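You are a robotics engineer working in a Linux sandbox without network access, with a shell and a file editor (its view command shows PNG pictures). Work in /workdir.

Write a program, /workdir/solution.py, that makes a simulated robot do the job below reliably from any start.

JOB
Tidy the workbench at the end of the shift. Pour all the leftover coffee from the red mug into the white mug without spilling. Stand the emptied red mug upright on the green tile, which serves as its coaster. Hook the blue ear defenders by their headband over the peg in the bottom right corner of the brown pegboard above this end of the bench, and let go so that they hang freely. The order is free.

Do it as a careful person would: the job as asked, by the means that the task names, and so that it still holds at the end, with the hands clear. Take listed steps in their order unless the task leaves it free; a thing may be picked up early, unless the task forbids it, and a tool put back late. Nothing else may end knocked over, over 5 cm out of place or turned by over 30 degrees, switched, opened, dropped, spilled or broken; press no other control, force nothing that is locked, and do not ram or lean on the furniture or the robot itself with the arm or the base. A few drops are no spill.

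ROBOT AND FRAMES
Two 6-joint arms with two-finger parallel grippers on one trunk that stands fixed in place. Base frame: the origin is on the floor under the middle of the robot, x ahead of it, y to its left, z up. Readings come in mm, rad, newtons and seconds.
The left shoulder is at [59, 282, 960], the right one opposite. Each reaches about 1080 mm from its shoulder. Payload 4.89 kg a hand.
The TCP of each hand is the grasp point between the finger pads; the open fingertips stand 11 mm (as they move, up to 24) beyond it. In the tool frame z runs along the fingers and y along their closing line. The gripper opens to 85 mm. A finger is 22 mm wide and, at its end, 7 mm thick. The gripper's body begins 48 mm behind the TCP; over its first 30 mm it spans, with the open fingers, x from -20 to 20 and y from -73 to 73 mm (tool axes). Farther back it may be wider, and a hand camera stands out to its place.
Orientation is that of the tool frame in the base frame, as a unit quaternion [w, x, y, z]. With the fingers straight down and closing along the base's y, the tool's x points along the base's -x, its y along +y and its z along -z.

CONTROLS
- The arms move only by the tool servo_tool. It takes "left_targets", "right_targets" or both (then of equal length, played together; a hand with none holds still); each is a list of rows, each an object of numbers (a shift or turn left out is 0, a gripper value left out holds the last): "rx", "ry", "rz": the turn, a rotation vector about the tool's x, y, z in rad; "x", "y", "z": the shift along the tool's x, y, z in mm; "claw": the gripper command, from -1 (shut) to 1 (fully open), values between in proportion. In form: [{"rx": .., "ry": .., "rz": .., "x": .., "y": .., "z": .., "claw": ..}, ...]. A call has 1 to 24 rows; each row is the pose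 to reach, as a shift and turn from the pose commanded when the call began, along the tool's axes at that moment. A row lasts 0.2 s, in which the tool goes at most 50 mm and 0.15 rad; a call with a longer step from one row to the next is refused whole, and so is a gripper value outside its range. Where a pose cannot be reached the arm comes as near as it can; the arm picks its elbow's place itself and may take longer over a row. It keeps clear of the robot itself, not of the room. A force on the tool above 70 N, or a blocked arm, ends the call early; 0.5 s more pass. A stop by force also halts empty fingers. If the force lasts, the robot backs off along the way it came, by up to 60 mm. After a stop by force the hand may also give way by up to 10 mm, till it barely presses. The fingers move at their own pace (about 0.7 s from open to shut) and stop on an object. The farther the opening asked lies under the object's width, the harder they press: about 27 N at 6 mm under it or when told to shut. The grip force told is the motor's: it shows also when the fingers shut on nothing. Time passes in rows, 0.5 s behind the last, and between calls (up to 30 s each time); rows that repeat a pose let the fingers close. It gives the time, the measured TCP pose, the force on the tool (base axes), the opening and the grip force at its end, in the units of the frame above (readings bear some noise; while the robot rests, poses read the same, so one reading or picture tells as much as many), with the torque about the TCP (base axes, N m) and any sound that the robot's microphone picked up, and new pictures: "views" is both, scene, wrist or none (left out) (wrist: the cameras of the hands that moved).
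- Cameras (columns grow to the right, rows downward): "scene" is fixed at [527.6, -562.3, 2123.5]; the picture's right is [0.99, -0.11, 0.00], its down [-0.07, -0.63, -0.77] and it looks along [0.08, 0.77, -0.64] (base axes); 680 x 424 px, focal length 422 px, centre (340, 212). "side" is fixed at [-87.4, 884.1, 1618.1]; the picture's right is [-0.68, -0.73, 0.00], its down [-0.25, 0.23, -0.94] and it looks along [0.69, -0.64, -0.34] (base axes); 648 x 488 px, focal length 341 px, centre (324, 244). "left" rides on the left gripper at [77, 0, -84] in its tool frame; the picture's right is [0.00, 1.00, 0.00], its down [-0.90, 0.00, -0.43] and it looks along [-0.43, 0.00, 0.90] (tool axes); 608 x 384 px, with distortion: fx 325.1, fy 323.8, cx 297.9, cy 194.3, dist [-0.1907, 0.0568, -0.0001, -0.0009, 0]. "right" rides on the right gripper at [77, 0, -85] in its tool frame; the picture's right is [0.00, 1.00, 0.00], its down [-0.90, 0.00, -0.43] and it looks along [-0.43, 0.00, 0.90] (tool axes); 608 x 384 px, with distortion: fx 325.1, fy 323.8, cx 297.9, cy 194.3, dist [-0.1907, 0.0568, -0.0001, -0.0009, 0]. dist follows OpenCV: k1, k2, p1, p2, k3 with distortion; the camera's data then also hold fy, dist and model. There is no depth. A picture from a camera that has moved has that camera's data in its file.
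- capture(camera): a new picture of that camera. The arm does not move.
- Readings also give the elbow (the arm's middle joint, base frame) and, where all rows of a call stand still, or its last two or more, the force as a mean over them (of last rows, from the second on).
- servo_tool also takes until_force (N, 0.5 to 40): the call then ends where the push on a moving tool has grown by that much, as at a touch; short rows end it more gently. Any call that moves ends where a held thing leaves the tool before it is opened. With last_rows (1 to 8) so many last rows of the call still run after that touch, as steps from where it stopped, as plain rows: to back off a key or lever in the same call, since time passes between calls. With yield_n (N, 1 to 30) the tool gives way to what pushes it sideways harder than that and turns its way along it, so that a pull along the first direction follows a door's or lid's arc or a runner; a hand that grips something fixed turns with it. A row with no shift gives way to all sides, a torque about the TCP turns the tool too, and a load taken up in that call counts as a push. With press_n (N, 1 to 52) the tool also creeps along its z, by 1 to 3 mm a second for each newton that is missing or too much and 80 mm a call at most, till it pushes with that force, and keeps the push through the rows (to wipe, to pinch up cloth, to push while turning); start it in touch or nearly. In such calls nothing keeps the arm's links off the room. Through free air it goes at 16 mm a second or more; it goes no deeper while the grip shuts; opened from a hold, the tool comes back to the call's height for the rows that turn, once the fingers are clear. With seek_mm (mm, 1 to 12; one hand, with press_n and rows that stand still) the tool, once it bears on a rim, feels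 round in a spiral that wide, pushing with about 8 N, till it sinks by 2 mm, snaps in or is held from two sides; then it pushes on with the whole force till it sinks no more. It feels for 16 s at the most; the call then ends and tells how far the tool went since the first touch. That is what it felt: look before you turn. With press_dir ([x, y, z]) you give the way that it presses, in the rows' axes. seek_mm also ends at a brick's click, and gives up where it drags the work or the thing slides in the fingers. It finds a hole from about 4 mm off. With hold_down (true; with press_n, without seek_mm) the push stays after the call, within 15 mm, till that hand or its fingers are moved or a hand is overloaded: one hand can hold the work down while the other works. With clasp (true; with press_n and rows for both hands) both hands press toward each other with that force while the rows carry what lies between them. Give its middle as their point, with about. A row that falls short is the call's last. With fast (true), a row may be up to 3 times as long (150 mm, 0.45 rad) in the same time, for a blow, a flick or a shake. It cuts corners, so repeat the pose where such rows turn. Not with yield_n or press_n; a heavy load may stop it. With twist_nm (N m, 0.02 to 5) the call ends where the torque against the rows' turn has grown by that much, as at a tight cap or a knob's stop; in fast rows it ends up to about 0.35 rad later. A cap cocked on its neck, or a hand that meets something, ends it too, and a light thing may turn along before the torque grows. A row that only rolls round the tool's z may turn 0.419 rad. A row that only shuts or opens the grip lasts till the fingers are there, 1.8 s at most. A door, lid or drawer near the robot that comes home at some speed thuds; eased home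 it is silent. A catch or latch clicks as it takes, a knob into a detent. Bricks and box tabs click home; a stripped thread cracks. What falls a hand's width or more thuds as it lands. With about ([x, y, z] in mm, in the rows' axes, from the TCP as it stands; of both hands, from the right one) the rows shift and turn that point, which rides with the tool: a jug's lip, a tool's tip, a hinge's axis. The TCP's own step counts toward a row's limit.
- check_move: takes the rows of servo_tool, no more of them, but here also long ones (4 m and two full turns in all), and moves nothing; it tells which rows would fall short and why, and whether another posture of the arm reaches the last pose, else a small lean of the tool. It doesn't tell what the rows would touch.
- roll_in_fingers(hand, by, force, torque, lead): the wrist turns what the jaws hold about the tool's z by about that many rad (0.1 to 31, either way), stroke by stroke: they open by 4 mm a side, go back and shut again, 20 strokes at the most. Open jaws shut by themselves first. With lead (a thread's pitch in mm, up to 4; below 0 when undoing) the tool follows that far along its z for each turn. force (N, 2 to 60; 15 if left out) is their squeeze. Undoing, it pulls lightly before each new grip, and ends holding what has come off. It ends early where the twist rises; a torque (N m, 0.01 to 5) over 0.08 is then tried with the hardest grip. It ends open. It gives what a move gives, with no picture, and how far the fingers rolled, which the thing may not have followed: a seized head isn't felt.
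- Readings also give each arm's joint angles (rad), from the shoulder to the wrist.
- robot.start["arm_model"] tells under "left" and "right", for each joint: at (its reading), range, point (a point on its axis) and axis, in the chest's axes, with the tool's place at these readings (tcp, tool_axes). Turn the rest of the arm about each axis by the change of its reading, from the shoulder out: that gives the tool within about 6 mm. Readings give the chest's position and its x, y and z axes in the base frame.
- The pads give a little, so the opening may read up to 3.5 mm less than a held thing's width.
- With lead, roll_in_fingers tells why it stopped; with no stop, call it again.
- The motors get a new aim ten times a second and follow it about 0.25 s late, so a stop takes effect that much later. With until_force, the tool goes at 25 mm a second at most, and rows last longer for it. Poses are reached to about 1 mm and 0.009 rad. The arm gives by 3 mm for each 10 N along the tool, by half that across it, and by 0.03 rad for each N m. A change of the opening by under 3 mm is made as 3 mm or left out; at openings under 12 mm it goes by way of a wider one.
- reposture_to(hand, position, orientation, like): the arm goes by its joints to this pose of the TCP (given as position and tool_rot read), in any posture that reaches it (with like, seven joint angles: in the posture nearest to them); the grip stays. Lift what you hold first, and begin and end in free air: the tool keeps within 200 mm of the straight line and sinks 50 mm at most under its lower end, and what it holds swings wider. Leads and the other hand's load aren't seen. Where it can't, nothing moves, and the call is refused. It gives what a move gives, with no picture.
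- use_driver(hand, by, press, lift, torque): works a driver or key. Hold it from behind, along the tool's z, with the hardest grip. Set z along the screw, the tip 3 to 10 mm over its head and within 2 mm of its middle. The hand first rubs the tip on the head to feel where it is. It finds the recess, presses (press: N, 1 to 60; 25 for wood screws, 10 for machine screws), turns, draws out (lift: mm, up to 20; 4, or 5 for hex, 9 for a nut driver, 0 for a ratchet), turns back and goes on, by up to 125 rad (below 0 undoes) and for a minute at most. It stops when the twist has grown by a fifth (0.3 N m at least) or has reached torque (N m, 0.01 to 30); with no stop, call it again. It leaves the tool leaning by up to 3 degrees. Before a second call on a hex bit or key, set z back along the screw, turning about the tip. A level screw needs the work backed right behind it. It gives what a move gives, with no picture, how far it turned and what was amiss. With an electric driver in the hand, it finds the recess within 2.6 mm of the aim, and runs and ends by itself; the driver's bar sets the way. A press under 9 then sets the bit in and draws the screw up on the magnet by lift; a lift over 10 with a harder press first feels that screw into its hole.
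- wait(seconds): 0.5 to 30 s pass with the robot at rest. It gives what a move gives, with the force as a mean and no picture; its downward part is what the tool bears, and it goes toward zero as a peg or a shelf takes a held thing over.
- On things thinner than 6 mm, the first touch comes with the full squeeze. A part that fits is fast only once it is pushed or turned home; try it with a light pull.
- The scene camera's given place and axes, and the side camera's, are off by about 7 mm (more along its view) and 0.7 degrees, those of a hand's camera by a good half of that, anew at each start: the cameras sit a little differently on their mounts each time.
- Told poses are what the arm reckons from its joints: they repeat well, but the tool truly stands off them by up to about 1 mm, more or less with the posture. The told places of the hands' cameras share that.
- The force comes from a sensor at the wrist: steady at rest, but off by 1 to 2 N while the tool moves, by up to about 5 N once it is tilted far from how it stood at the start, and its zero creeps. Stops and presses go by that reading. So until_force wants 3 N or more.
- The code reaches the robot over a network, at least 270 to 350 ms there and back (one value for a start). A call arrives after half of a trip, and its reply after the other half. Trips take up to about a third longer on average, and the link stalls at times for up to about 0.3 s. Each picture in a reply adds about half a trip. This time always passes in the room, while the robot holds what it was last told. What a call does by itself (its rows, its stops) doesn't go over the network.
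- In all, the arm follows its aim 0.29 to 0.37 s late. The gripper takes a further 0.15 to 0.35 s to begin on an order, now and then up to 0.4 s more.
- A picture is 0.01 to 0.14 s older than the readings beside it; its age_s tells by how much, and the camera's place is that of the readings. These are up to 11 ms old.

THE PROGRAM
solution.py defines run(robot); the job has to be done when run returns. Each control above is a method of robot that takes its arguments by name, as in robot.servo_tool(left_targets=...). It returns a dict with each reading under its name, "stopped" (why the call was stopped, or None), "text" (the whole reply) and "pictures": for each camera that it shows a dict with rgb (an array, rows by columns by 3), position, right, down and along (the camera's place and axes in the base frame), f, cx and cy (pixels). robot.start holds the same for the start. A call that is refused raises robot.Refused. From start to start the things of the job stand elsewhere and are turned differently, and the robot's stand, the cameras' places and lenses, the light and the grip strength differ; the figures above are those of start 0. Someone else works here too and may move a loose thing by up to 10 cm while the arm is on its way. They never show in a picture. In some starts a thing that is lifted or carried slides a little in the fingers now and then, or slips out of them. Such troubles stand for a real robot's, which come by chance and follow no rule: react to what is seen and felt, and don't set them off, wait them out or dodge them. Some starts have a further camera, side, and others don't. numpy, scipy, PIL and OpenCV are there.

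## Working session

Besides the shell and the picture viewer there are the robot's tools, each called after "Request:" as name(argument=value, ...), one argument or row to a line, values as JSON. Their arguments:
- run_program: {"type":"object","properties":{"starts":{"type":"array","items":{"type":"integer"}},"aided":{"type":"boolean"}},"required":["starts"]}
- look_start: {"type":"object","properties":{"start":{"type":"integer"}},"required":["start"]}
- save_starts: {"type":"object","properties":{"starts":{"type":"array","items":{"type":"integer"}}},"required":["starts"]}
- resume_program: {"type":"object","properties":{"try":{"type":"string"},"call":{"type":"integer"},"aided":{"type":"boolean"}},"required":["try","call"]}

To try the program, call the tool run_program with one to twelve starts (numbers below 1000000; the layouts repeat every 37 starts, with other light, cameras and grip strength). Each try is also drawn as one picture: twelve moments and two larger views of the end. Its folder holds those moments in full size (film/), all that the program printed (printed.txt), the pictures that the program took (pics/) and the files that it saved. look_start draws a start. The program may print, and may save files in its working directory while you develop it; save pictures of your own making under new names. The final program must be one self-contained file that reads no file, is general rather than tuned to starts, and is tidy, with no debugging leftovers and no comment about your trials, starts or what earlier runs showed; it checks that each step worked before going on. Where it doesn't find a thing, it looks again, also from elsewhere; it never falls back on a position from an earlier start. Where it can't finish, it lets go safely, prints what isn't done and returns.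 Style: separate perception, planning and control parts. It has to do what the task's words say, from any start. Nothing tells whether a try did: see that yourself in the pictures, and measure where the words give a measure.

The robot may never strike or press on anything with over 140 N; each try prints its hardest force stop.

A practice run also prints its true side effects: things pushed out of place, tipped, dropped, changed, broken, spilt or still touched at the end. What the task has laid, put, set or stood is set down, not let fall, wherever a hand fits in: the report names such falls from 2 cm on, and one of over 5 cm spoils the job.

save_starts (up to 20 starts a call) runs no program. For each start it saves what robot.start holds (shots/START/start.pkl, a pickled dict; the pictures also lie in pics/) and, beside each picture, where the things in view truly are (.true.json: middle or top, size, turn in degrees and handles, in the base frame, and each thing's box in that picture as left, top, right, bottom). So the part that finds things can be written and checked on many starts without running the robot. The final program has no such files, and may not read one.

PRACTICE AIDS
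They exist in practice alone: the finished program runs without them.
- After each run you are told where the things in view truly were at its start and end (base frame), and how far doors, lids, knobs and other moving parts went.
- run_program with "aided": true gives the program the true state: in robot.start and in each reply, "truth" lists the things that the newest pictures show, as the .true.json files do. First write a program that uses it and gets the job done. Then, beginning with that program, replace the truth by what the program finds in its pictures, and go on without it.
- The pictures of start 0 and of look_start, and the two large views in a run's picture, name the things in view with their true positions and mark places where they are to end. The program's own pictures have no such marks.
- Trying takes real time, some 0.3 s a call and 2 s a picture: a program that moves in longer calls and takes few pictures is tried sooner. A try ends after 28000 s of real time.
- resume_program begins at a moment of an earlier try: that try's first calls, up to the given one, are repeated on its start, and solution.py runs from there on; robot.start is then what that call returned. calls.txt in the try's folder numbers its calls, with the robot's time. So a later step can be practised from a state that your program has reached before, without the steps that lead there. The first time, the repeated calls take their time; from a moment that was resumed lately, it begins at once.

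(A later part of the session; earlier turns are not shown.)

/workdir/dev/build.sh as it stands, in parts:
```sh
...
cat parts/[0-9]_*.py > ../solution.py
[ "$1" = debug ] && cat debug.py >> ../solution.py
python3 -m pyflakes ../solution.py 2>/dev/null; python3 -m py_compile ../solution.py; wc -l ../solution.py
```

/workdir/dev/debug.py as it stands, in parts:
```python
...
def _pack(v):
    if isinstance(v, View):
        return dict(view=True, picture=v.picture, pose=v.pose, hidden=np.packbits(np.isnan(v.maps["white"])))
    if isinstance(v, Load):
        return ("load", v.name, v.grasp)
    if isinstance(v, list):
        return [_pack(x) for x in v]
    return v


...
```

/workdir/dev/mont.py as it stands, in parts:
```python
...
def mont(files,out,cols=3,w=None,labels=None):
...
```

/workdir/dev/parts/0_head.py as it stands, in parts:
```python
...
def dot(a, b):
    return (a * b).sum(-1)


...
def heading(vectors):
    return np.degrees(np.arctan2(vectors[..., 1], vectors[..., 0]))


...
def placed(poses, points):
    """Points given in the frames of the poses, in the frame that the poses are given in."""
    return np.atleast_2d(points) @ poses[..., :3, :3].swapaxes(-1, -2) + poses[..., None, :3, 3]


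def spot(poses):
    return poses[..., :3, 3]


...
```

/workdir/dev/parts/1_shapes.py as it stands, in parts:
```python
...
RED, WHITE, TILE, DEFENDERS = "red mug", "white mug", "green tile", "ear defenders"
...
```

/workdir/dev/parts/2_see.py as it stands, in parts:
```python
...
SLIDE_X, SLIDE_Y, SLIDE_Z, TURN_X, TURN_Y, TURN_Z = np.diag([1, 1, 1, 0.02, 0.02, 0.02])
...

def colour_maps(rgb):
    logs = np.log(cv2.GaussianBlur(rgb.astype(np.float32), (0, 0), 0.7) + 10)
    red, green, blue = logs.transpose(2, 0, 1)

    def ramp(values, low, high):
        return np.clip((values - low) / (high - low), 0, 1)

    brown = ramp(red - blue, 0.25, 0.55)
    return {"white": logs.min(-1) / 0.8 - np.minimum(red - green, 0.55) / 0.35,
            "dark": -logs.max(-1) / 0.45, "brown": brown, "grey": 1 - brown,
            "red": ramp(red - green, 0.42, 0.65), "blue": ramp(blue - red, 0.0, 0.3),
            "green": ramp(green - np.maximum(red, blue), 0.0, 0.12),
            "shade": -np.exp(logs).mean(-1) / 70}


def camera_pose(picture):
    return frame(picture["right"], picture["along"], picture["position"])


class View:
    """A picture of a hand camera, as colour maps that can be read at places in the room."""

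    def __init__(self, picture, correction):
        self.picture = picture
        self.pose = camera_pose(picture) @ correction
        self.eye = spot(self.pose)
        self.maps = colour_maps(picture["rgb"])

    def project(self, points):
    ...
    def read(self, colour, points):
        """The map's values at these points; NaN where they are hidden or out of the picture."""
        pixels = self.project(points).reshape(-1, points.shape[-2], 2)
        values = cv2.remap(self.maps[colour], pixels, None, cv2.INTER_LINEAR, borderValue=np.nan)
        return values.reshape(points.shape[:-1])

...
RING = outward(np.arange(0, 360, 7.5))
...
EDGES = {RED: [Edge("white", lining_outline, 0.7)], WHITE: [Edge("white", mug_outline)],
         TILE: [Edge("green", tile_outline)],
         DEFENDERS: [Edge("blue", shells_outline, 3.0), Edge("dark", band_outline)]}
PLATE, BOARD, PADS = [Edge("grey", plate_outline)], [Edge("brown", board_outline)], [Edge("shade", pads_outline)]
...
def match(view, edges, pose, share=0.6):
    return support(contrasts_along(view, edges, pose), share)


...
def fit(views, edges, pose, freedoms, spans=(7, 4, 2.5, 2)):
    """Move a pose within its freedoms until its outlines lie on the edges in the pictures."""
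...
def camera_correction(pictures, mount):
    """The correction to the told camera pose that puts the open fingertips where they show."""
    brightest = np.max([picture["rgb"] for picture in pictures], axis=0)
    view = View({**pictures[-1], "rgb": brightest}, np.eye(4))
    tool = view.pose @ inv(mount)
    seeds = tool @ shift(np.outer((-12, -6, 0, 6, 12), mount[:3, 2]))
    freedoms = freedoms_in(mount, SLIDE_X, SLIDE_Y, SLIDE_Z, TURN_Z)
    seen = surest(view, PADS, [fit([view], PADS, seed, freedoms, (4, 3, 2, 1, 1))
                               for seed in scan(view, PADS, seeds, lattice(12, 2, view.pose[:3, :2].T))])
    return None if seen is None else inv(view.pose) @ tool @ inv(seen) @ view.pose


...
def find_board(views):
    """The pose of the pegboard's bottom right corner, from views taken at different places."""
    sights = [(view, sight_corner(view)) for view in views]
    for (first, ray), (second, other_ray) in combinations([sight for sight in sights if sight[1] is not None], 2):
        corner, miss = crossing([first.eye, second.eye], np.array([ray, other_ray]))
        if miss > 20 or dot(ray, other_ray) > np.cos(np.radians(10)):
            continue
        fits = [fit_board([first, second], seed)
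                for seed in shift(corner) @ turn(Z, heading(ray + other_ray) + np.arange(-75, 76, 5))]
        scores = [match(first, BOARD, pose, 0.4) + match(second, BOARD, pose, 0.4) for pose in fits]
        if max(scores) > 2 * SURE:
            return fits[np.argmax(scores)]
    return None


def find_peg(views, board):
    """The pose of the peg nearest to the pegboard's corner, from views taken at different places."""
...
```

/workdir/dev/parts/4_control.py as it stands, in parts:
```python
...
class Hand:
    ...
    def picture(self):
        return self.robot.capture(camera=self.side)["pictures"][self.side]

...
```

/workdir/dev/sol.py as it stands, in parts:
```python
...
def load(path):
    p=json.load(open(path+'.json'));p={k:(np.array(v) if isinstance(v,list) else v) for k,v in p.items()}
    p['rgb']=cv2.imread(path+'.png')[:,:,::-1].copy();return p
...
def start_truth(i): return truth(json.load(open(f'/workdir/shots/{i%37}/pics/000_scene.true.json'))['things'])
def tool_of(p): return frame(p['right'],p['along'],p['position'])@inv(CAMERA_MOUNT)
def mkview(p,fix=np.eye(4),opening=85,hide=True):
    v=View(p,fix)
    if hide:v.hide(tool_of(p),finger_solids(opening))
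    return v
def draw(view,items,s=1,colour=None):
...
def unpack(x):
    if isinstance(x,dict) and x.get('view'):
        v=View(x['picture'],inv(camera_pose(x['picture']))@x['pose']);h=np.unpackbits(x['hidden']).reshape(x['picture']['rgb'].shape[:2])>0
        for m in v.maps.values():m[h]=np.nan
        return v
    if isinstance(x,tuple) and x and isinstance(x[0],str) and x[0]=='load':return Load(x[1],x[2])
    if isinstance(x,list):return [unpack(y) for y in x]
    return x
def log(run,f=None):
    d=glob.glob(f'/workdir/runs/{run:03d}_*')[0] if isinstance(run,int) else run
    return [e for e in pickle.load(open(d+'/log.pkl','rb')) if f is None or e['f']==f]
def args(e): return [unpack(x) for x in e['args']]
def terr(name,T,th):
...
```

View /workdir/start0/pics/000_scene.png

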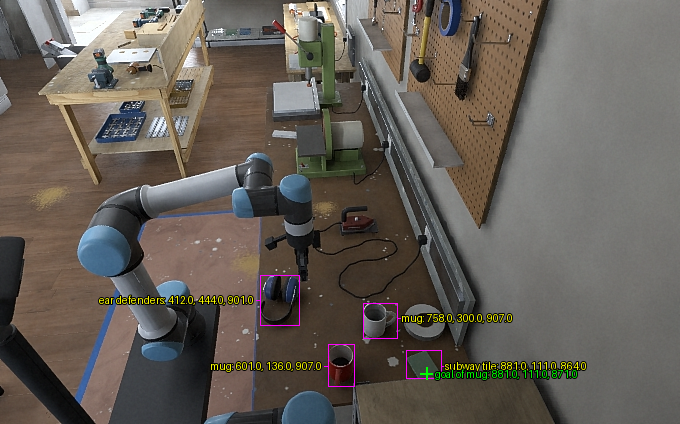

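```bash
cd /workdir; ls runs; ls runs/011_start34 runs/011_start34/pics | head -40; cat runs/011_start34/printed.txt | head -40; cat dev/mont.py; cat dev/show.py; cat dev/replay.py
```

```text
003_start0
004_start0
005_start0
006_start0
007_start0
008_start0
008_start1
009_start0
010_start0
010_start1
010_start17
010_start5
011_start15
011_start19
011_start2
011_start23
011_start25
011_start29
011_start3
011_start34
011_start4
011_start5
011_start6
011_start8
012_start2
013_start2
014_start2
015_start2
016_start2
017_start2
runs/011_start34:
calls.txt
film
film.png
log.pkl
pics
printed.txt
solution.py

runs/011_start34/pics:
000_left.json
000_left.png
000_right.json
000_right.png
000_scene.json
000_scene.png
000_side.json
000_side.png
001_left.json
001_left.png
002_right.json
002_right.png
004_left.json
004_left.png
007_right.json
007_right.png
009_left.json
009_left.png
012_right.json
012_right.png
014_left.json
014_left.png
017_right.json
017_right.png
019_left.json
019_left.png
022_right.json
022_right.png
023_left.json
023_left.png
[0s #2] go left look_ahead [ 469.5  320.  1552.8] at [ 469.5  320.  1552.8] z [0.9, 0.0, -0.43] plan 0.0s
[5s #4] go right look_ahead [ 469.5 -320.  1552.8] at [ 469.5 -320.  1552.8] z [0.9, 0.0, -0.43] plan 0.1s
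[9s #6] find_board None 0.1s
[9s #6] go left look_ahead [ 449.7  257.2 1512.8] at [ 449.7  257.2 1512.8] z [0.74, -0.52, -0.43] plan 0.0s
[12s #8] go right look_ahead [ 449.7 -382.8 1512.8] at [ 449.7 -382.8 1512.8] z [0.74, -0.52, -0.43] plan 0.0s
[16s #10] find_board None 0.1s
[16s #10] go left look_ahead [ 449.7  382.8 1472.8] at [ 449.7  382.8 1472.8] z [0.74, 0.52, -0.43] plan 0.0s
[21s #12] go right look_ahead [ 449.7 -257.2 1472.8] at [ 449.7 -257.2 1472.8] z [0.74, 0.52, -0.43] plan 0.0s
[25s #14] find_board None 0.2s
[25s #14] go left look_ahead [ 469.5  320.  1432.8] at [ 469.5  320.  1432.8] z [0.9, 0.0, -0.43] plan 0.0s
[29s #16] go right look_ahead [ 469.5 -320.  1432.8] at [ 469.5 -320.  1432.8] z [0.9, 0.0, -0.43] plan 0.0s
[33s #18] find_board None 0.3s
Trying again: the pegboard is nowhere to be seen.
[33s #20] go left look_ahead [ 469.5  320.  1552.8] at [ 469.5  320.  1552.8] z [0.9, 0.0, -0.43] plan 0.0s
[37s #22] go right look_ahead [ 469.5 -320.  1552.8] at [ 469.5 -320.  1552.8] z [0.9, 0.0, -0.43] plan 0.0s
[40s #24] find_board None 0.1s
[40s #24] go left look_ahead [ 449.7  257.2 1512.8] at [ 449.7  257.2 1512.8] z [0.74, -0.52, -0.43] plan 0.0s
[43s #26] go right look_ahead [ 449.7 -382.8 1512.8] at [ 449.7 -382.8 1512.8] z [0.74, -0.52, -0.43] plan 0.0s
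[47s #28] find_board None 0.2s
[47s #28] go left look_ahead [ 449.7  382.8 1472.8] at [ 449.7  382.8 1472.8] z [0.74, 0.52, -0.43] plan 0.0s
[52s #30] go right look_ahead [ 449.7 -257.2 1472.8] at [ 449.7 -257.2 1472.8] z [0.74, 0.52, -0.43] plan 0.0s
[56s #32] find_board None 0.2s
[56s #32] go left look_ahead [ 469.5  320.  1432.8] at [ 469.5  320.  1432.8] z [0.9, 0.0, -0.43] plan 0.0s
[60s #34] go right look_ahead [ 469.5 -320.  1432.8] at [ 469.5 -320.  1432.8] z [0.9, 0.0, -0.43] plan 0.1s
[64s #36] find_board None 0.3s
Giving up on this step: the pegboard is nowhere to be seen.
Not done: hanging up the ear defenders; pouring the coffee; standing the red mug on the tile.
[64s #36] end
import sys,cv2,numpy as np
def mont(files,out,cols=3,w=None,labels=None):
    ims=[cv2.imread(f) if isinstance(f,str) else f for f in files]
    if w: ims=[cv2.resize(i,(w,int(i.shape[0]*w/i.shape[1])),interpolation=cv2.INTER_AREA if w<i.shape[1] else cv2.INTER_CUBIC) for i in ims]
    H=max(i.shape[0] for i in ims);W=max(i.shape[1] for i in ims)
    rows=(len(ims)+cols-1)//cols
    o=np.zeros((rows*H,cols*W,3),np.uint8)
    for k,i in enumerate(ims):
        i=i.copy()
        lab=labels[k] if labels else (files[k][-28:] if isinstance(files[k],str) else str(k))
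        cv2.putText(i,lab,(3,14),0,0.45,(0,255,255),1)
        o[k//cols*H:k//cols*H+i.shape[0],k%cols*W:k%cols*W+i.shape[1]]=i
    cv2.imwrite(out,o)
if __name__=='__main__':
    mont(sys.argv[4:],sys.argv[1],int(sys.argv[2]),int(sys.argv[3]) or None)
from sol import *
# show.py run_dir n,n,n [colour]
d='/workdir/runs/'+sys.argv[1];ns=[int(x) for x in sys.argv[2].split(',')];colour=sys.argv[3] if len(sys.argv)>3 else None
ims=[];lab=[]
for n in ns:
    items=[];v=None
    for e in log(d):
        if e['n']!=n or e['f'] not in('find','find_held','find_hanging','coffee_shows'):continue
        a=args(e);v=a[0]
        if e['f']=='coffee_shows':continue
        name=a[1] if e['f']=='find' else a[2].name if e['f']=='find_held' else DEFENDERS
        items.append((EDGES[name],e['result']))
    if v is not None: ims.append(draw(v,items,1,colour));lab.append(str(n))
mont(ims,'/tmp/m.png',2 if len(ims)<5 else 3,labels=lab)
from sol import *
fs=sys.argv[1].split(',')
for run in sys.argv[2:]:
  for d in sorted(glob.glob(f'/workdir/runs/{int(run):03d}_*')):
    if not os.path.exists(d+'/log.pkl'):continue
    print(d);last={}
    for e in log(d):
        f=e['f']
        if f not in fs:continue
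        a=args(e)
        if f=='find_held':
            l=a[2]
            if l.name in last and last[l.name][1] is not None and np.allclose(last[l.name][1],l.grasp):a[2]=last[l.name][0]
        if f=='find' and len(a)>3 and np.ndim(a[3])==0 and a[3] is not None:a[3]=None
        r=globals()[f](*a)
        if f=="find":print(e["n"],a[1],None if r is None else f'{spot(r)} {match(a[0],EDGES[a[1]],r):.2f}',terr(a[1],r,e['truth']),'' if (r is None)==(e['result'] is None) else 'CHANGED')
        elif f=='find_held':
            v,tool,l=a
            last[l.name]=(l if r is None else Load(l.name,inv(r)@tool),None if e['result'] is None else inv(e['result'])@tool)
            print(e['n'],l.name,None if r is None else f"{match(v,EDGES[l.name],r,.5):.2f} d {spot(inv(tool)@r)-spot(inv(l.grasp))} rot {np.degrees(rotvec(inv(tool)@r@l.grasp))}",terr(l.name,r,e['truth']))
        elif f=='coffee_shows':print(e['n'],r)
        else:print(e['n'],f,None if r is None else (spot(r),heading(r[:3,0]).round(1)))
```

```bash
cd /workdir/dev; python3 - <<'E'
from sol import *
fs=[]
for s in (34,5,29,3,4,15,23,19,8,6,2,25):
    p=sorted(glob.glob(f'/workdir/runs/011_start{s}/pics/*_left.png')+glob.glob(f'/workdir/runs/011_start{s}/pics/*_right.png'))
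    p=[x for x in p if int(os.path.basename(x)[:3])>2]
    side='left' if s not in (5,29,8,19) else 'right'
    fs.append([x for x in p if side in x][0])
mont(fs,'/tmp/m.png',3,500)
E
```

```text
(no output)
```

View /tmp/m.png

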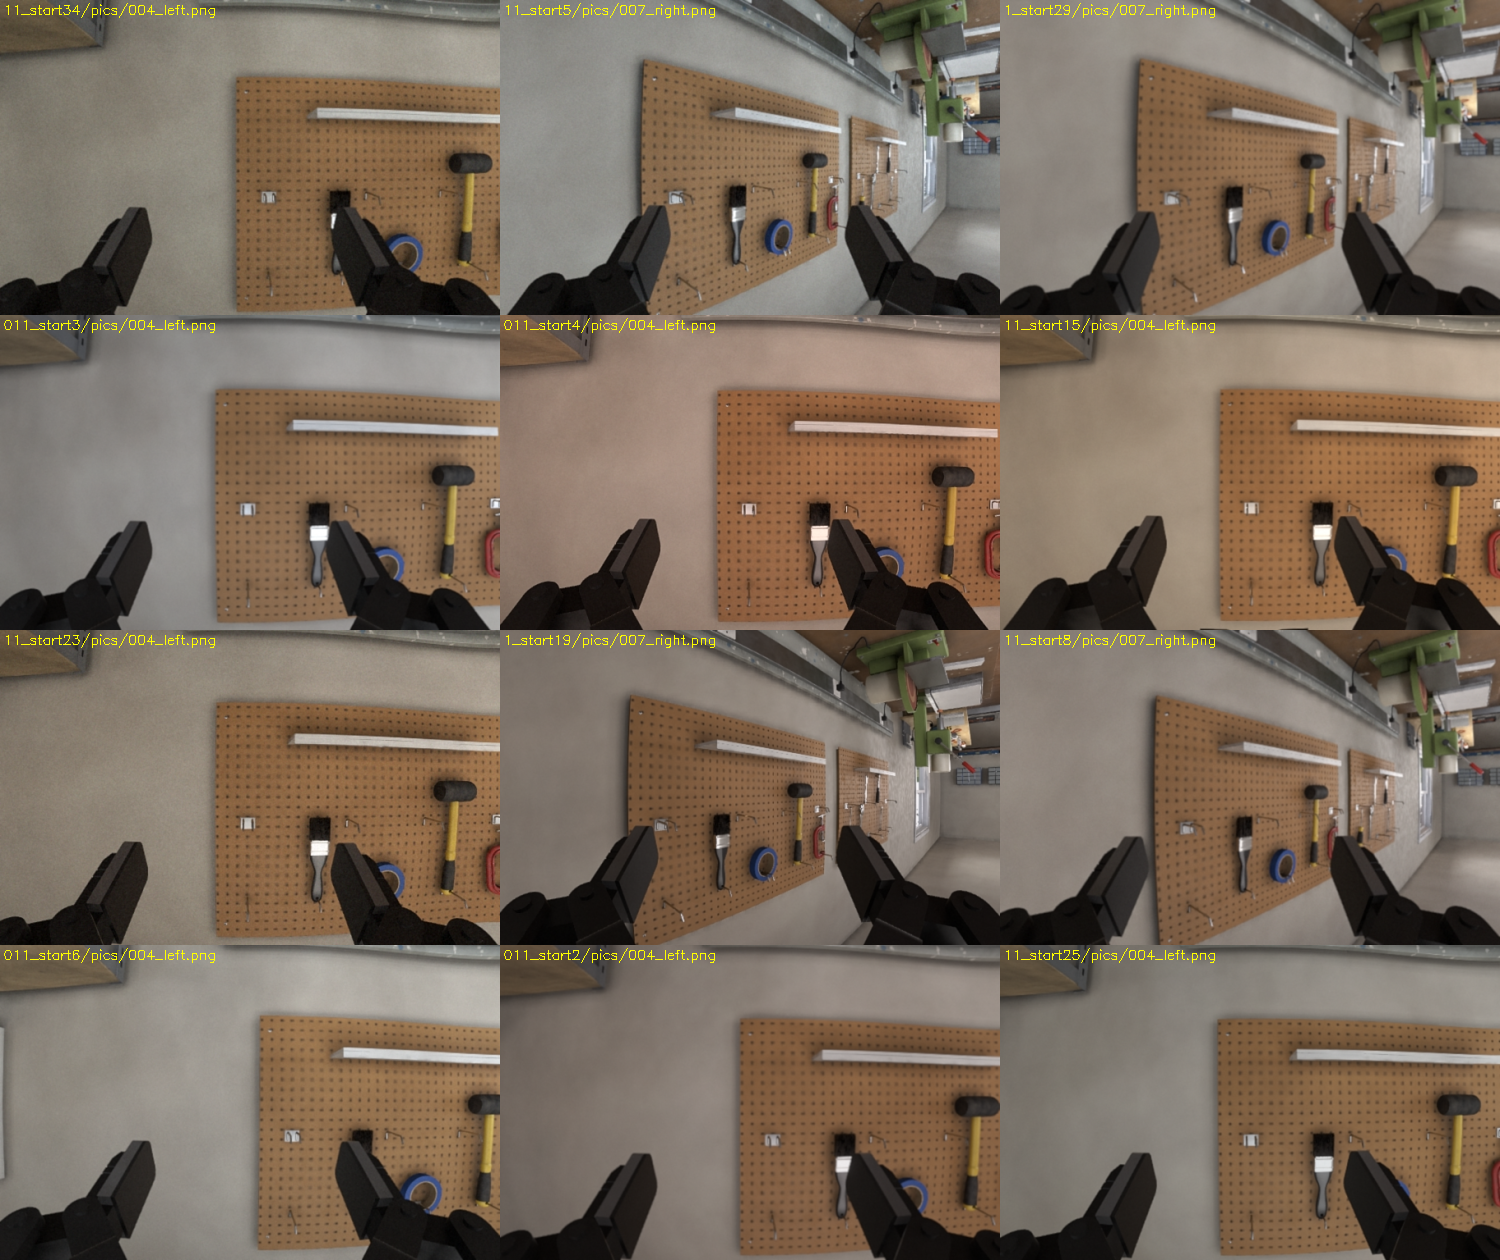

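```bash
cd /workdir/dev; cat > col.py <<'E'
from sol import *
def samp(v,pts):
    px=v.project(pts);im=np.log(cv2.GaussianBlur(v.picture['rgb'].astype(np.float32),(0,0),.7)+10)
    ok=np.isfinite(v.read('white',pts[None])[0])
    if ok.sum()<5:return None
    val=cv2.remap(im,px[None],None,cv2.INTER_LINEAR)[0][ok]
    return np.median(np.c_[val[:,0]-val[:,1],val[:,2]-val[:,1],val[:,1]],0)
def f(x): return '      --      ' if x is None or not len(x) else '%5.2f %5.2f %3.1f'%tuple(np.median(np.array(x).reshape(-1,3),0))
print('start   wall             board            finger           bench            tile             white            shell')
for d in sorted(glob.glob('/workdir/runs/01[01]_*')):
    if not os.path.exists(d+'/log.pkl'):continue
    s=int(d.split('start')[1]);th,peg,room=start_truth(s)
    L=log(d);wall=[];board=[];fin=[];bench=[];tile=[];white=[];shell=[]
    side='left' if room[1,3]>0 else 'right'
    for e in L:
        if e['f']=='find_board':
            for v in args(e)[0]:
                if (v.eye[1]>0)!=(side=='left'):continue
                r=samp(v,placed(room,[[0,y,z] for y in range(-250,-30,20) for z in range(1300,1650,30)]));wall+=[r] if r is not None else []
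                r=samp(v,placed(room,[[0,y,z] for y in range(20,150,10) for z in range(1300,1550,30)]));board+=[r] if r is not None else []
                r=samp(v,placed(tool_of(v.picture),[[11,sg*y,z] for sg in(1,-1) for y in (45,47) for z in range(-20,5,3)]));fin+=[r] if r is not None else []
        if e['f']=='find' and e['n']<60:
            v=args(e)[0]
            r=samp(v,placed(room,[[x,y,860] for x in range(-650,-100,40) for y in range(-200,400,40)]));bench+=[r] if r is not None else []
            r=samp(v,placed(th[TILE],[[x,y,8] for x in range(-60,61,20) for y in range(-25,26,10)]));tile+=[r] if r is not None else []
            r=samp(v,placed(th[WHITE],37*RING+95*Z));white+=[r] if r is not None else []
            r=samp(v,placed(th[DEFENDERS],[[sg*x,y,36] for sg in(1,-1) for x in (34,38,42) for y in(-10,0,10)]));shell+=[r] if r is not None else []
    print('%3d'%s,' | '.join(f(x) for x in(wall,board,fin,bench,tile,white,shell)))
E
python3 col.py
```

```text
start   wall             board            finger           bench            tile             white            shell
  0  0.05 -0.05 5.0 |  0.28 -0.34 4.7 |  0.09 -0.05 3.9 |  0.22 -0.21 4.5 | -0.14 -0.15 4.8 |  0.04 -0.03 5.2 | -0.13  0.34 4.5
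  1  0.04 -0.08 5.1 |  0.27 -0.37 4.7 |  0.10 -0.10 3.8 |  0.21 -0.23 4.5 | -0.16 -0.17 4.8 |  0.02 -0.06 5.2 | -0.15  0.32 4.5
 17  0.00 -0.03 5.1 |  0.23 -0.33 4.8 |  0.03 -0.03 4.8 |  0.17 -0.19 4.6 | -0.19 -0.14 4.8 | -0.02 -0.01 5.3 | -0.14  0.29 4.8
  5  0.00 -0.03 5.1 |  0.23 -0.30 4.7 |  0.04 -0.05 3.6 |       --       |       --       |       --       |       --      
 15  0.11 -0.14 5.0 |  0.34 -0.42 4.7 |  0.16 -0.12 4.1 |  0.28 -0.30 4.6 | -0.11 -0.23 4.9 |  0.10 -0.12 5.0 | -0.03  0.20 4.8
 19  0.08 -0.07 4.8 |  0.30 -0.34 4.5 |  0.13 -0.07 3.5 |  0.23 -0.22 4.3 | -0.15 -0.17 4.6 |  0.08 -0.08 4.6 | -0.08  0.27 4.6
  2  0.07 -0.06 4.9 |  0.30 -0.34 4.6 |  0.09 -0.04 3.9 |  0.24 -0.22 4.4 | -0.15 -0.16 4.7 |  0.07 -0.06 5.0 | -0.09  0.31 4.7
 23  0.07 -0.10 5.0 |  0.30 -0.38 4.7 |  0.13 -0.10 4.0 |  0.23 -0.25 4.5 | -0.15 -0.20 4.8 |  0.07 -0.09 5.0 | -0.07  0.24 4.7
 25  0.03 -0.05 5.0 |  0.27 -0.35 4.6 |  0.05 -0.05 3.9 |  0.20 -0.21 4.5 | -0.16 -0.15 4.8 |  0.02 -0.03 5.2 | -0.13  0.30 4.7
 29  0.05 -0.05 5.0 |  0.26 -0.31 4.7 |  0.08 -0.06 4.0 |  0.23 -0.25 4.3 | -0.19 -0.14 4.8 |  0.02 -0.02 5.0 | -0.17  0.38 4.4
  3  0.02 -0.02 5.0 |  0.25 -0.30 4.7 |  0.04  0.01 3.9 |  0.19 -0.18 4.5 | -0.17 -0.12 4.8 | -0.01  0.01 5.1 | -0.18  0.39 4.4
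 34  0.03 -0.09 5.0 |  0.26 -0.36 4.7 |  0.06 -0.05 4.1 |       --       |       --       |       --       |       --      
  4  0.15 -0.10 5.0 |  0.38 -0.39 4.7 |  0.21 -0.10 3.7 |  0.31 -0.26 4.4 | -0.05 -0.20 4.8 |  0.14 -0.08 5.0 |  0.01  0.22 4.8
  5  0.00 -0.03 5.0 |  0.22 -0.29 4.7 |  0.05 -0.05 3.6 |       --       |       --       |       --       |       --      
  6  0.03 -0.05 5.1 |  0.25 -0.34 4.8 |  0.04 -0.03 4.0 |  0.20 -0.21 4.6 | -0.16 -0.15 5.0 |  0.03 -0.04 5.2 | -0.12  0.27 4.9
  8  0.07 -0.06 5.0 |  0.28 -0.32 4.7 |  0.10 -0.06 3.9 |  0.22 -0.20 4.4 | -0.17 -0.15 4.7 |  0.04 -0.04 5.0 | -0.10  0.31 4.6
```

```bash
cd /workdir/dev; cat > wb.py <<'E'
from sol import *
def grey_balance(rgb):
    logs = np.log(cv2.blur(rgb.astype(np.float32), (7, 7)).reshape(-1, 3) + 1)
    light = logs[logs[:, 1] > np.percentile(logs[:, 1], 30)]
    warmth = light[:, 0] - light[:, 2]
    wall = light[abs(warmth - np.percentile(warmth, 25)) < 0.1]
    return np.exp(np.median(wall[:, 1:2] - wall, axis=0))
ims=[]
for d in sorted(glob.glob('/workdir/runs/011_*')):
    s=int(d.split('start')[1]);L=log(d,'find_board');vs=args(L[-1])[0]
    print(s,[('L' if v.eye[1]>0 else 'R','%.2f %.2f'%tuple(-np.log(grey_balance(v.picture['rgb']))[[0,2]])) for v in vs][:8])
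    L=log(d,'find_peg')
    if L: print('    peg',['%.2f %.2f'%tuple(-np.log(grey_balance(v.picture['rgb']))[[0,2]]) for v in args(L[-1])[0]])
    if s in(5,29,34): 
        vs=args(log(d,'find_board')[min(2,len(log(d,'find_board'))-1)])[0];ims+=[v.picture['rgb'][::-1,::-1,::-1].copy() for v in vs]
mont(ims,'/tmp/m.png',4,400)
E
python3 wb.py
```

```text
15 [('L', '0.11 -0.15'), ('R', '0.08 -0.12')]
    peg ['0.11 -0.14', '0.12 -0.15']
19 [('L', '0.05 -0.08'), ('L', '0.06 -0.09'), ('R', '0.08 -0.08'), ('R', '0.08 -0.08')]
    peg ['0.08 -0.08', '0.08 -0.07']
2 [('L', '0.08 -0.07'), ('R', '0.06 -0.07')]
    peg ['0.08 -0.07', '0.08 -0.07']
23 [('L', '0.08 -0.11'), ('R', '0.08 -0.11')]
    peg ['0.07 -0.11', '0.08 -0.11']
25 [('L', '0.04 -0.06'), ('R', '0.07 -0.08')]
    peg ['0.04 -0.06', '0.04 -0.06']
29 [('R', '0.04 -0.06'), ('R', '0.05 -0.06'), ('R', '0.04 -0.04'), ('R', '0.04 -0.05')]
    peg ['0.05 -0.06', '0.04 -0.06', '0.05 -0.06']
3 [('L', '0.02 -0.02'), ('R', '0.00 -0.01')]
    peg ['0.02 -0.02', '0.02 -0.02', '0.02 -0.02', '0.02 -0.02', '0.02 -0.02']
34 [('L', '0.04 -0.09'), ('L', '0.04 -0.10'), ('L', '0.03 -0.08'), ('L', '0.04 -0.09'), ('R', '0.35 -0.27'), ('R', '0.35 -0.28'), ('R', '0.35 -0.28'), ('R', '0.35 -0.27')]
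4 [('L', '0.16 -0.11'), ('R', '0.05 -0.05')]
    peg ['0.16 -0.11', '0.16 -0.11']
5 [('L', '-0.06 0.01'), ('L', '-0.05 0.00'), ('R', '0.00 -0.03'), ('R', '0.01 -0.04')]
    peg ['0.01 -0.03', '0.00 -0.03', '0.01 -0.04', '0.00 -0.03']
6 [('L', '0.03 -0.05'), ('R', '0.03 -0.05')]
    peg ['0.03 -0.05', '0.03 -0.06']
8 [('R', '0.07 -0.06'), ('R', '0.07 -0.07'), ('R', '0.06 -0.05'), ('R', '0.06 -0.06')]
    peg ['0.07 -0.07', '0.06 -0.06']
```

View /tmp/m.png

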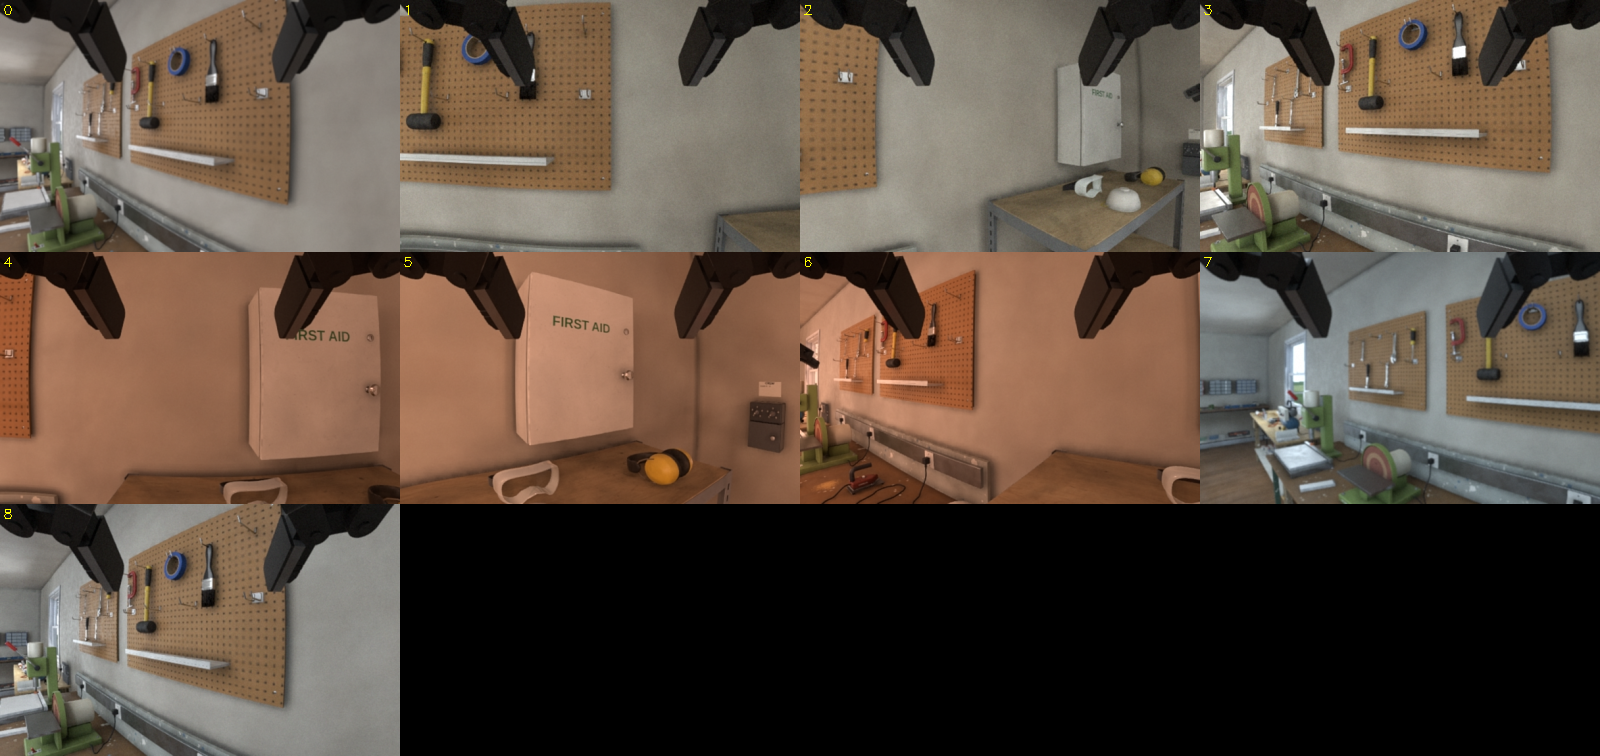

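```bash
cd /workdir/dev; python3 - <<'E'
import re
p='parts/2_see.py';s=open(p).read()
s=s.replace('''def colour_maps(rgb):
    logs = np.log(cv2.GaussianBlur(rgb.astype(np.float32), (0, 0), 0.7) + 10)
''','''def grey_balance(picture):
    """Gains for the three colours that make the wall, which fills much of the picture, neutral."""
    logs = np.log(cv2.blur(picture["rgb"].astype(np.float32), (7, 7)).reshape(-1, 3) + 1)
    light = logs[logs[:, 1] > np.percentile(logs[:, 1], 30)]
    warmth = light[:, 0] - light[:, 2]
    wall = light[abs(warmth - np.percentile(warmth, 25)) < 0.1]
    return np.exp(np.median(wall[:, 1:2] - wall, axis=0))


def colour_maps(rgb):
    logs = np.log(cv2.GaussianBlur(rgb.astype(np.float32), (0, 0), 0.7) + 10)
''')
s=s.replace('''    brown = ramp(red - blue, 0.25, 0.55)''','''    brown = ramp(red - blue, 0.14, 0.42)''')
s=s.replace('''"red": ramp(red - green, 0.42, 0.65), "blue": ramp(blue - red, 0.0, 0.3),
            "green": ramp(green - np.maximum(red, blue), 0.0, 0.12),''','''"red": ramp(red - green, 0.36, 0.6), "blue": ramp(blue - red, 0.06, 0.36),
            "green": ramp(np.minimum(green - red, 2 * (green - blue) + 0.1), -0.03, 0.15),''')
s=s.replace('''    def __init__(self, picture, correction):
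        self.picture = picture
        self.pose = camera_pose(picture) @ correction
        self.eye = spot(self.pose)
        self.maps = colour_maps(picture["rgb"])
''','''    def __init__(self, picture, correction=np.eye(4), gains=None):
        self.picture = picture
        self.pose = camera_pose(picture) @ correction
        self.eye = spot(self.pose)
        self.gains = grey_balance(picture) if gains is None else gains
        self.maps = colour_maps(picture["rgb"] * self.gains)
''')
s=s.replace('''view = View({**pictures[-1], "rgb": brightest}, np.eye(4))''','''view = View({**pictures[-1], "rgb": brightest})''')
open(p,'w').write(s)
p='sol.py';s=open(p).read()
s=s.replace("v=View(x['picture'],inv(camera_pose(x['picture']))@x['pose'])","v=View(x['picture'],inv(camera_pose(x['picture']))@x['pose'],x.get('gains',GAINS[0]))")
s=s.replace('''    return [e for e in pickle.load(open(d+'/log.pkl','rb')) if f is None or e['f']==f]
def args(e): return [unpack(x) for x in e['args']]''','''    L=pickle.load(open(d+'/log.pkl','rb'));P=[e for e in L if e['f']=='find_peg']
    g=grey_balance(P[-1]['args'][0][-1]['picture']) if P else np.ones(3)
    for e in L:e['gains']=None if e['f'] in('find_board','find_peg') else g
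    return [e for e in L if f is None or e['f']==f]
GAINS=[None]
def args(e):
    GAINS[0]=e['gains'];return [unpack(x) for x in e['args']]''')
s=s.replace("v=View(p,fix)\n","v=View(p,fix,np.ones(3))\n")
open(p,'w').write(s)
p='debug.py';s=open(p).read()
s=s.replace("pose=v.pose, hidden","pose=v.pose, gains=v.gains, hidden")
open(p,'w').write(s)
E
cat > pg.py <<'E'
from sol import *
ims=[];lab=[]
for d in sorted(glob.glob('/workdir/runs/01[01]_*')):
    s=int(d.split('start')[1]);th,peg,room=start_truth(s)
    for e in log(d,'find_board'):
        vs=args(e)[0];r=find_board(vs)
        if r is not None: print(s,'board',len(vs),spot(inv(room)@r),round(heading((inv(room)@r)[:3,0]),1));break
    else: print(s,'no board')
    L=log(d,'find_peg')
    for e in L[:3]:
        vs,b=args(e);r=find_peg(vs,b)
        print('     peg',len(vs),None if r is None else spot(inv(peg)@r),'board',spot(inv(room)@b),round(heading((inv(room)@b)[:3,0]),1),[round(match(v,PLATE,fit([v],PLATE,peg,[SLIDE_Y,SLIDE_Z])),2) for v in vs])
    if L and s in (5,29,3,8,19,2):
        for v in args(L[-1])[0][:4]:
            c=v.project(spot(peg)[None])[0].astype(int);im=draw(v,[(PLATE,fit([v],PLATE,peg,[SLIDE_Y,SLIDE_Z]))],4)
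            ims.append(im[max(0,4*c[1]-110):4*c[1]+110,max(0,4*c[0]-130):4*c[0]+130]);lab.append(str(s))
mont(ims,'/tmp/m.png',6,labels=lab)
E
python3 pg.py
```

```text
0 board 2 [  11.3    0.3 1301.5] 2.0
     peg 2 [-0.3  1.2 -0.6] board [   5.    -0.4 1296.8] 0.5 [np.float64(0.88), np.float64(0.91)]
1 board 2 [   7.3   -4.9 1293.2] 0.4
     peg 2 [ 0.6  0.9 -0.7] board [   4.7   -1.4 1296.1] 0.2 [np.float64(0.89), np.float64(0.86)]
17 board 2 [   2.4   -4.6 1309.6] -1.3
     peg 2 [-1.4 -2.2  2.2] board [   0.7   -3.  1304.9] -0.2 [np.float64(0.91), np.float64(0.87)]
5 board 4 [ -19.9    0.9 1305.7] 0.3
15 board 2 [  14.3    1.9 1288.8] -4.0
     peg 2 [ 0.8 -0.6 -0.1] board [   2.8   -2.7 1296.8] 0.0 [np.float64(0.89), np.float64(0.91)]
19 board 4 [  14.6    3.  1290.6] -0.6
     peg 2 [1.3 1.1 0.1] board [   4.2   -1.8 1298. ] 0.0 [np.float64(0.86), np.float64(0.79)]
2 board 2 [  16.9    3.2 1292. ] 0.2
     peg 2 [-1.4  1.2 -0. ] board [   5.    -1.4 1298.2] 0.3 [np.float64(0.78), np.float64(0.88)]
23 board 2 [  11.9   -8.7 1293.1] -1.7
     peg 2 [-0.2 -3.1 -2.1] board [   3.4   -4.9 1295.1] -0.7 [np.float64(0.89), np.float64(0.9)]
25 board 2 [  -3.6   -0.5 1297.4] -0.5
     peg 2 [-1.7 -0.4  0.3] board [   1.3   -2.  1300.6] -0.5 [np.float64(0.83), np.float64(0.86)]
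29 board 4 [-998.3  229.2 1493.3] -56.3
     peg 2 [ 4.4  2.6 -1.4] board [   2.7    0.2 1297.4] 0.8 [np.float64(0.71), np.float64(0.75)]
     peg 3 [-5.8 -1.  -2.7] board [   2.6   -0.2 1297.3] 0.8 [np.float64(0.71), np.float64(0.75), np.float64(0.8)]
3 board 2 [  -3.8   -6.  1302.1] -0.7
     peg 2 [-1.7 -1.7 -0.6] board [   1.7   -2.6 1299.4] -0.9 [np.float64(0.84), np.float64(0.86)]
     peg 3 [-1.6 -1.7 -0.6] board [   1.8   -2.4 1299.3] -0.9 [np.float64(0.84), np.float64(0.86), np.float64(0.78)]
     peg 4 [-6.3 -4.9 -1.2] board [   2.8   -2.9 1299. ] -0.9 [np.float64(0.84), np.float64(0.86), np.float64(0.78), np.float64(0.91)]
34 board 6 [  -0.5   -5.2 1293.8] -4.7
4 board 2 [   8.5   -2.6 1287.8] -6.2
     peg 2 [-0.4 -1.5  0.3] board [   3.5   -3.9 1297.2] -0.3 [np.float64(0.86), np.float64(0.92)]
5 board 4 [-997.6  230.3 1500.7] -51.0
     peg 2 [-3.9  3.2 -1.2] board [   1.     2.8 1300.3] 1.1 [np.float64(0.83), np.float64(0.77)]
     peg 3 [-1.6  2.7 -0.7] board [   1.6    2.7 1300. ] 1.1 [np.float64(0.83), np.float64(0.77), np.float64(0.79)]
     peg 4 [-1.5  2.7 -0.7] board [   0.9    2.3 1300.4] 1.1 [np.float64(0.83), np.float64(0.77), np.float64(0.79), np.float64(0.76)]
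6 board 2 [  21.5    3.3 1285.5] -0.9
     peg 2 [-1.5  1.5 -2.2] board [   4.9   -0.4 1295.1] 0.3 [np.float64(0.81), np.float64(0.89)]
8 board 4 [-998.3  178.5 1503.8] -54.3
     peg 2 [ 3.7 -1.9  3.4] board [   6.2   -3.9 1304.5] -0.9 [np.float64(0.79), np.float64(0.77)]
```

View /tmp/m.png

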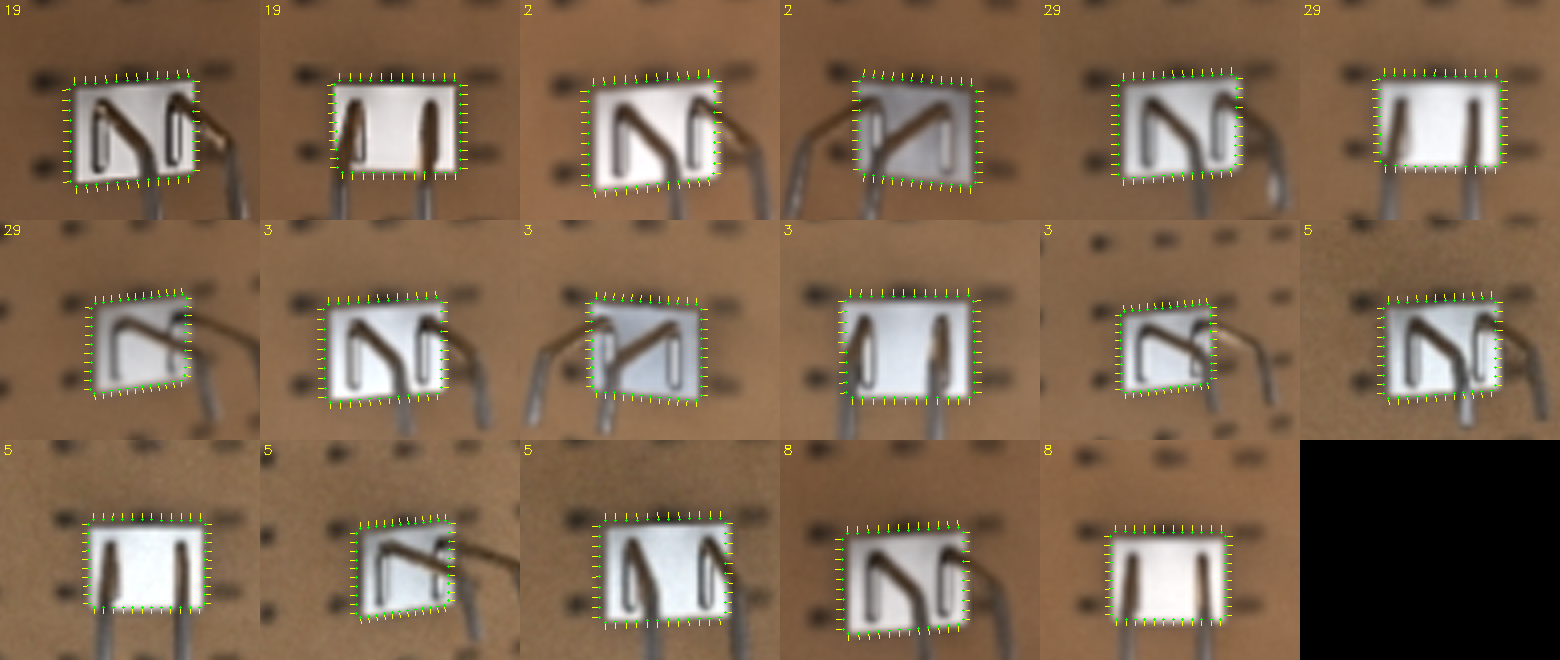

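```bash
cd /workdir/dev; python3 - <<'E'
p='parts/2_see.py';s=open(p).read()
s=s.replace('''        if miss > 20 or dot(ray, other_ray) > np.cos(np.radians(10)):
            continue
''','''        ranges = dot(corner - first.eye, ray), dot(corner - second.eye, other_ray)
        if miss > 20 or norm(first.eye - second.eye) < 300 or min(ranges) < 300 or norm(corner[:2]) > 1500:
            continue
''')
open(p,'w').write(s)
E
python3 pg.py | grep -v peg; cat > ed.py <<'E'
from sol import *
ims=[];lab=[]
for s in (29,15,25,3,2,8):
    d=f'/workdir/runs/011_start{s}';th,peg,room=start_truth(s)
    L=[e for e in log(d,'find') if e['args'][1]==DEFENDERS][:4]
    for e in L:
        a=args(e);v=a[0]
        ims.append(draw(v,[(EDGES[DEFENDERS],th[DEFENDERS])]));lab.append(f"{s} #{e['n']}")
mont(ims[:16],'/tmp/m.png',4,450,labels=lab)
E
python3 ed.py
```

```text
0 board 2 [  11.3    0.3 1301.5] 2.0
1 board 2 [   7.3   -4.9 1293.2] 0.4
17 board 2 [   2.4   -4.6 1309.6] -1.3
5 board 4 [ -19.9    0.9 1305.7] 0.3
15 board 2 [  14.3    1.9 1288.8] -4.0
19 board 4 [  14.6    3.  1290.6] -0.6
2 board 2 [  16.9    3.2 1292. ] 0.2
23 board 2 [  11.9   -8.7 1293.1] -1.7
25 board 2 [  -3.6   -0.5 1297.4] -0.5
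29 board 4 [  -2.9    0.1 1295.2] -1.3
3 board 2 [  -3.8   -6.  1302.1] -0.7
34 board 6 [  -0.5   -5.2 1293.8] -4.7
4 board 2 [   8.5   -2.6 1287.8] -6.2
5 board 4 [ -20.2    0.9 1305.9] 0.4
6 board 2 [  21.5    3.3 1285.5] -0.9
8 board 4 [  17.2   -2.  1296.4] -2.3
```

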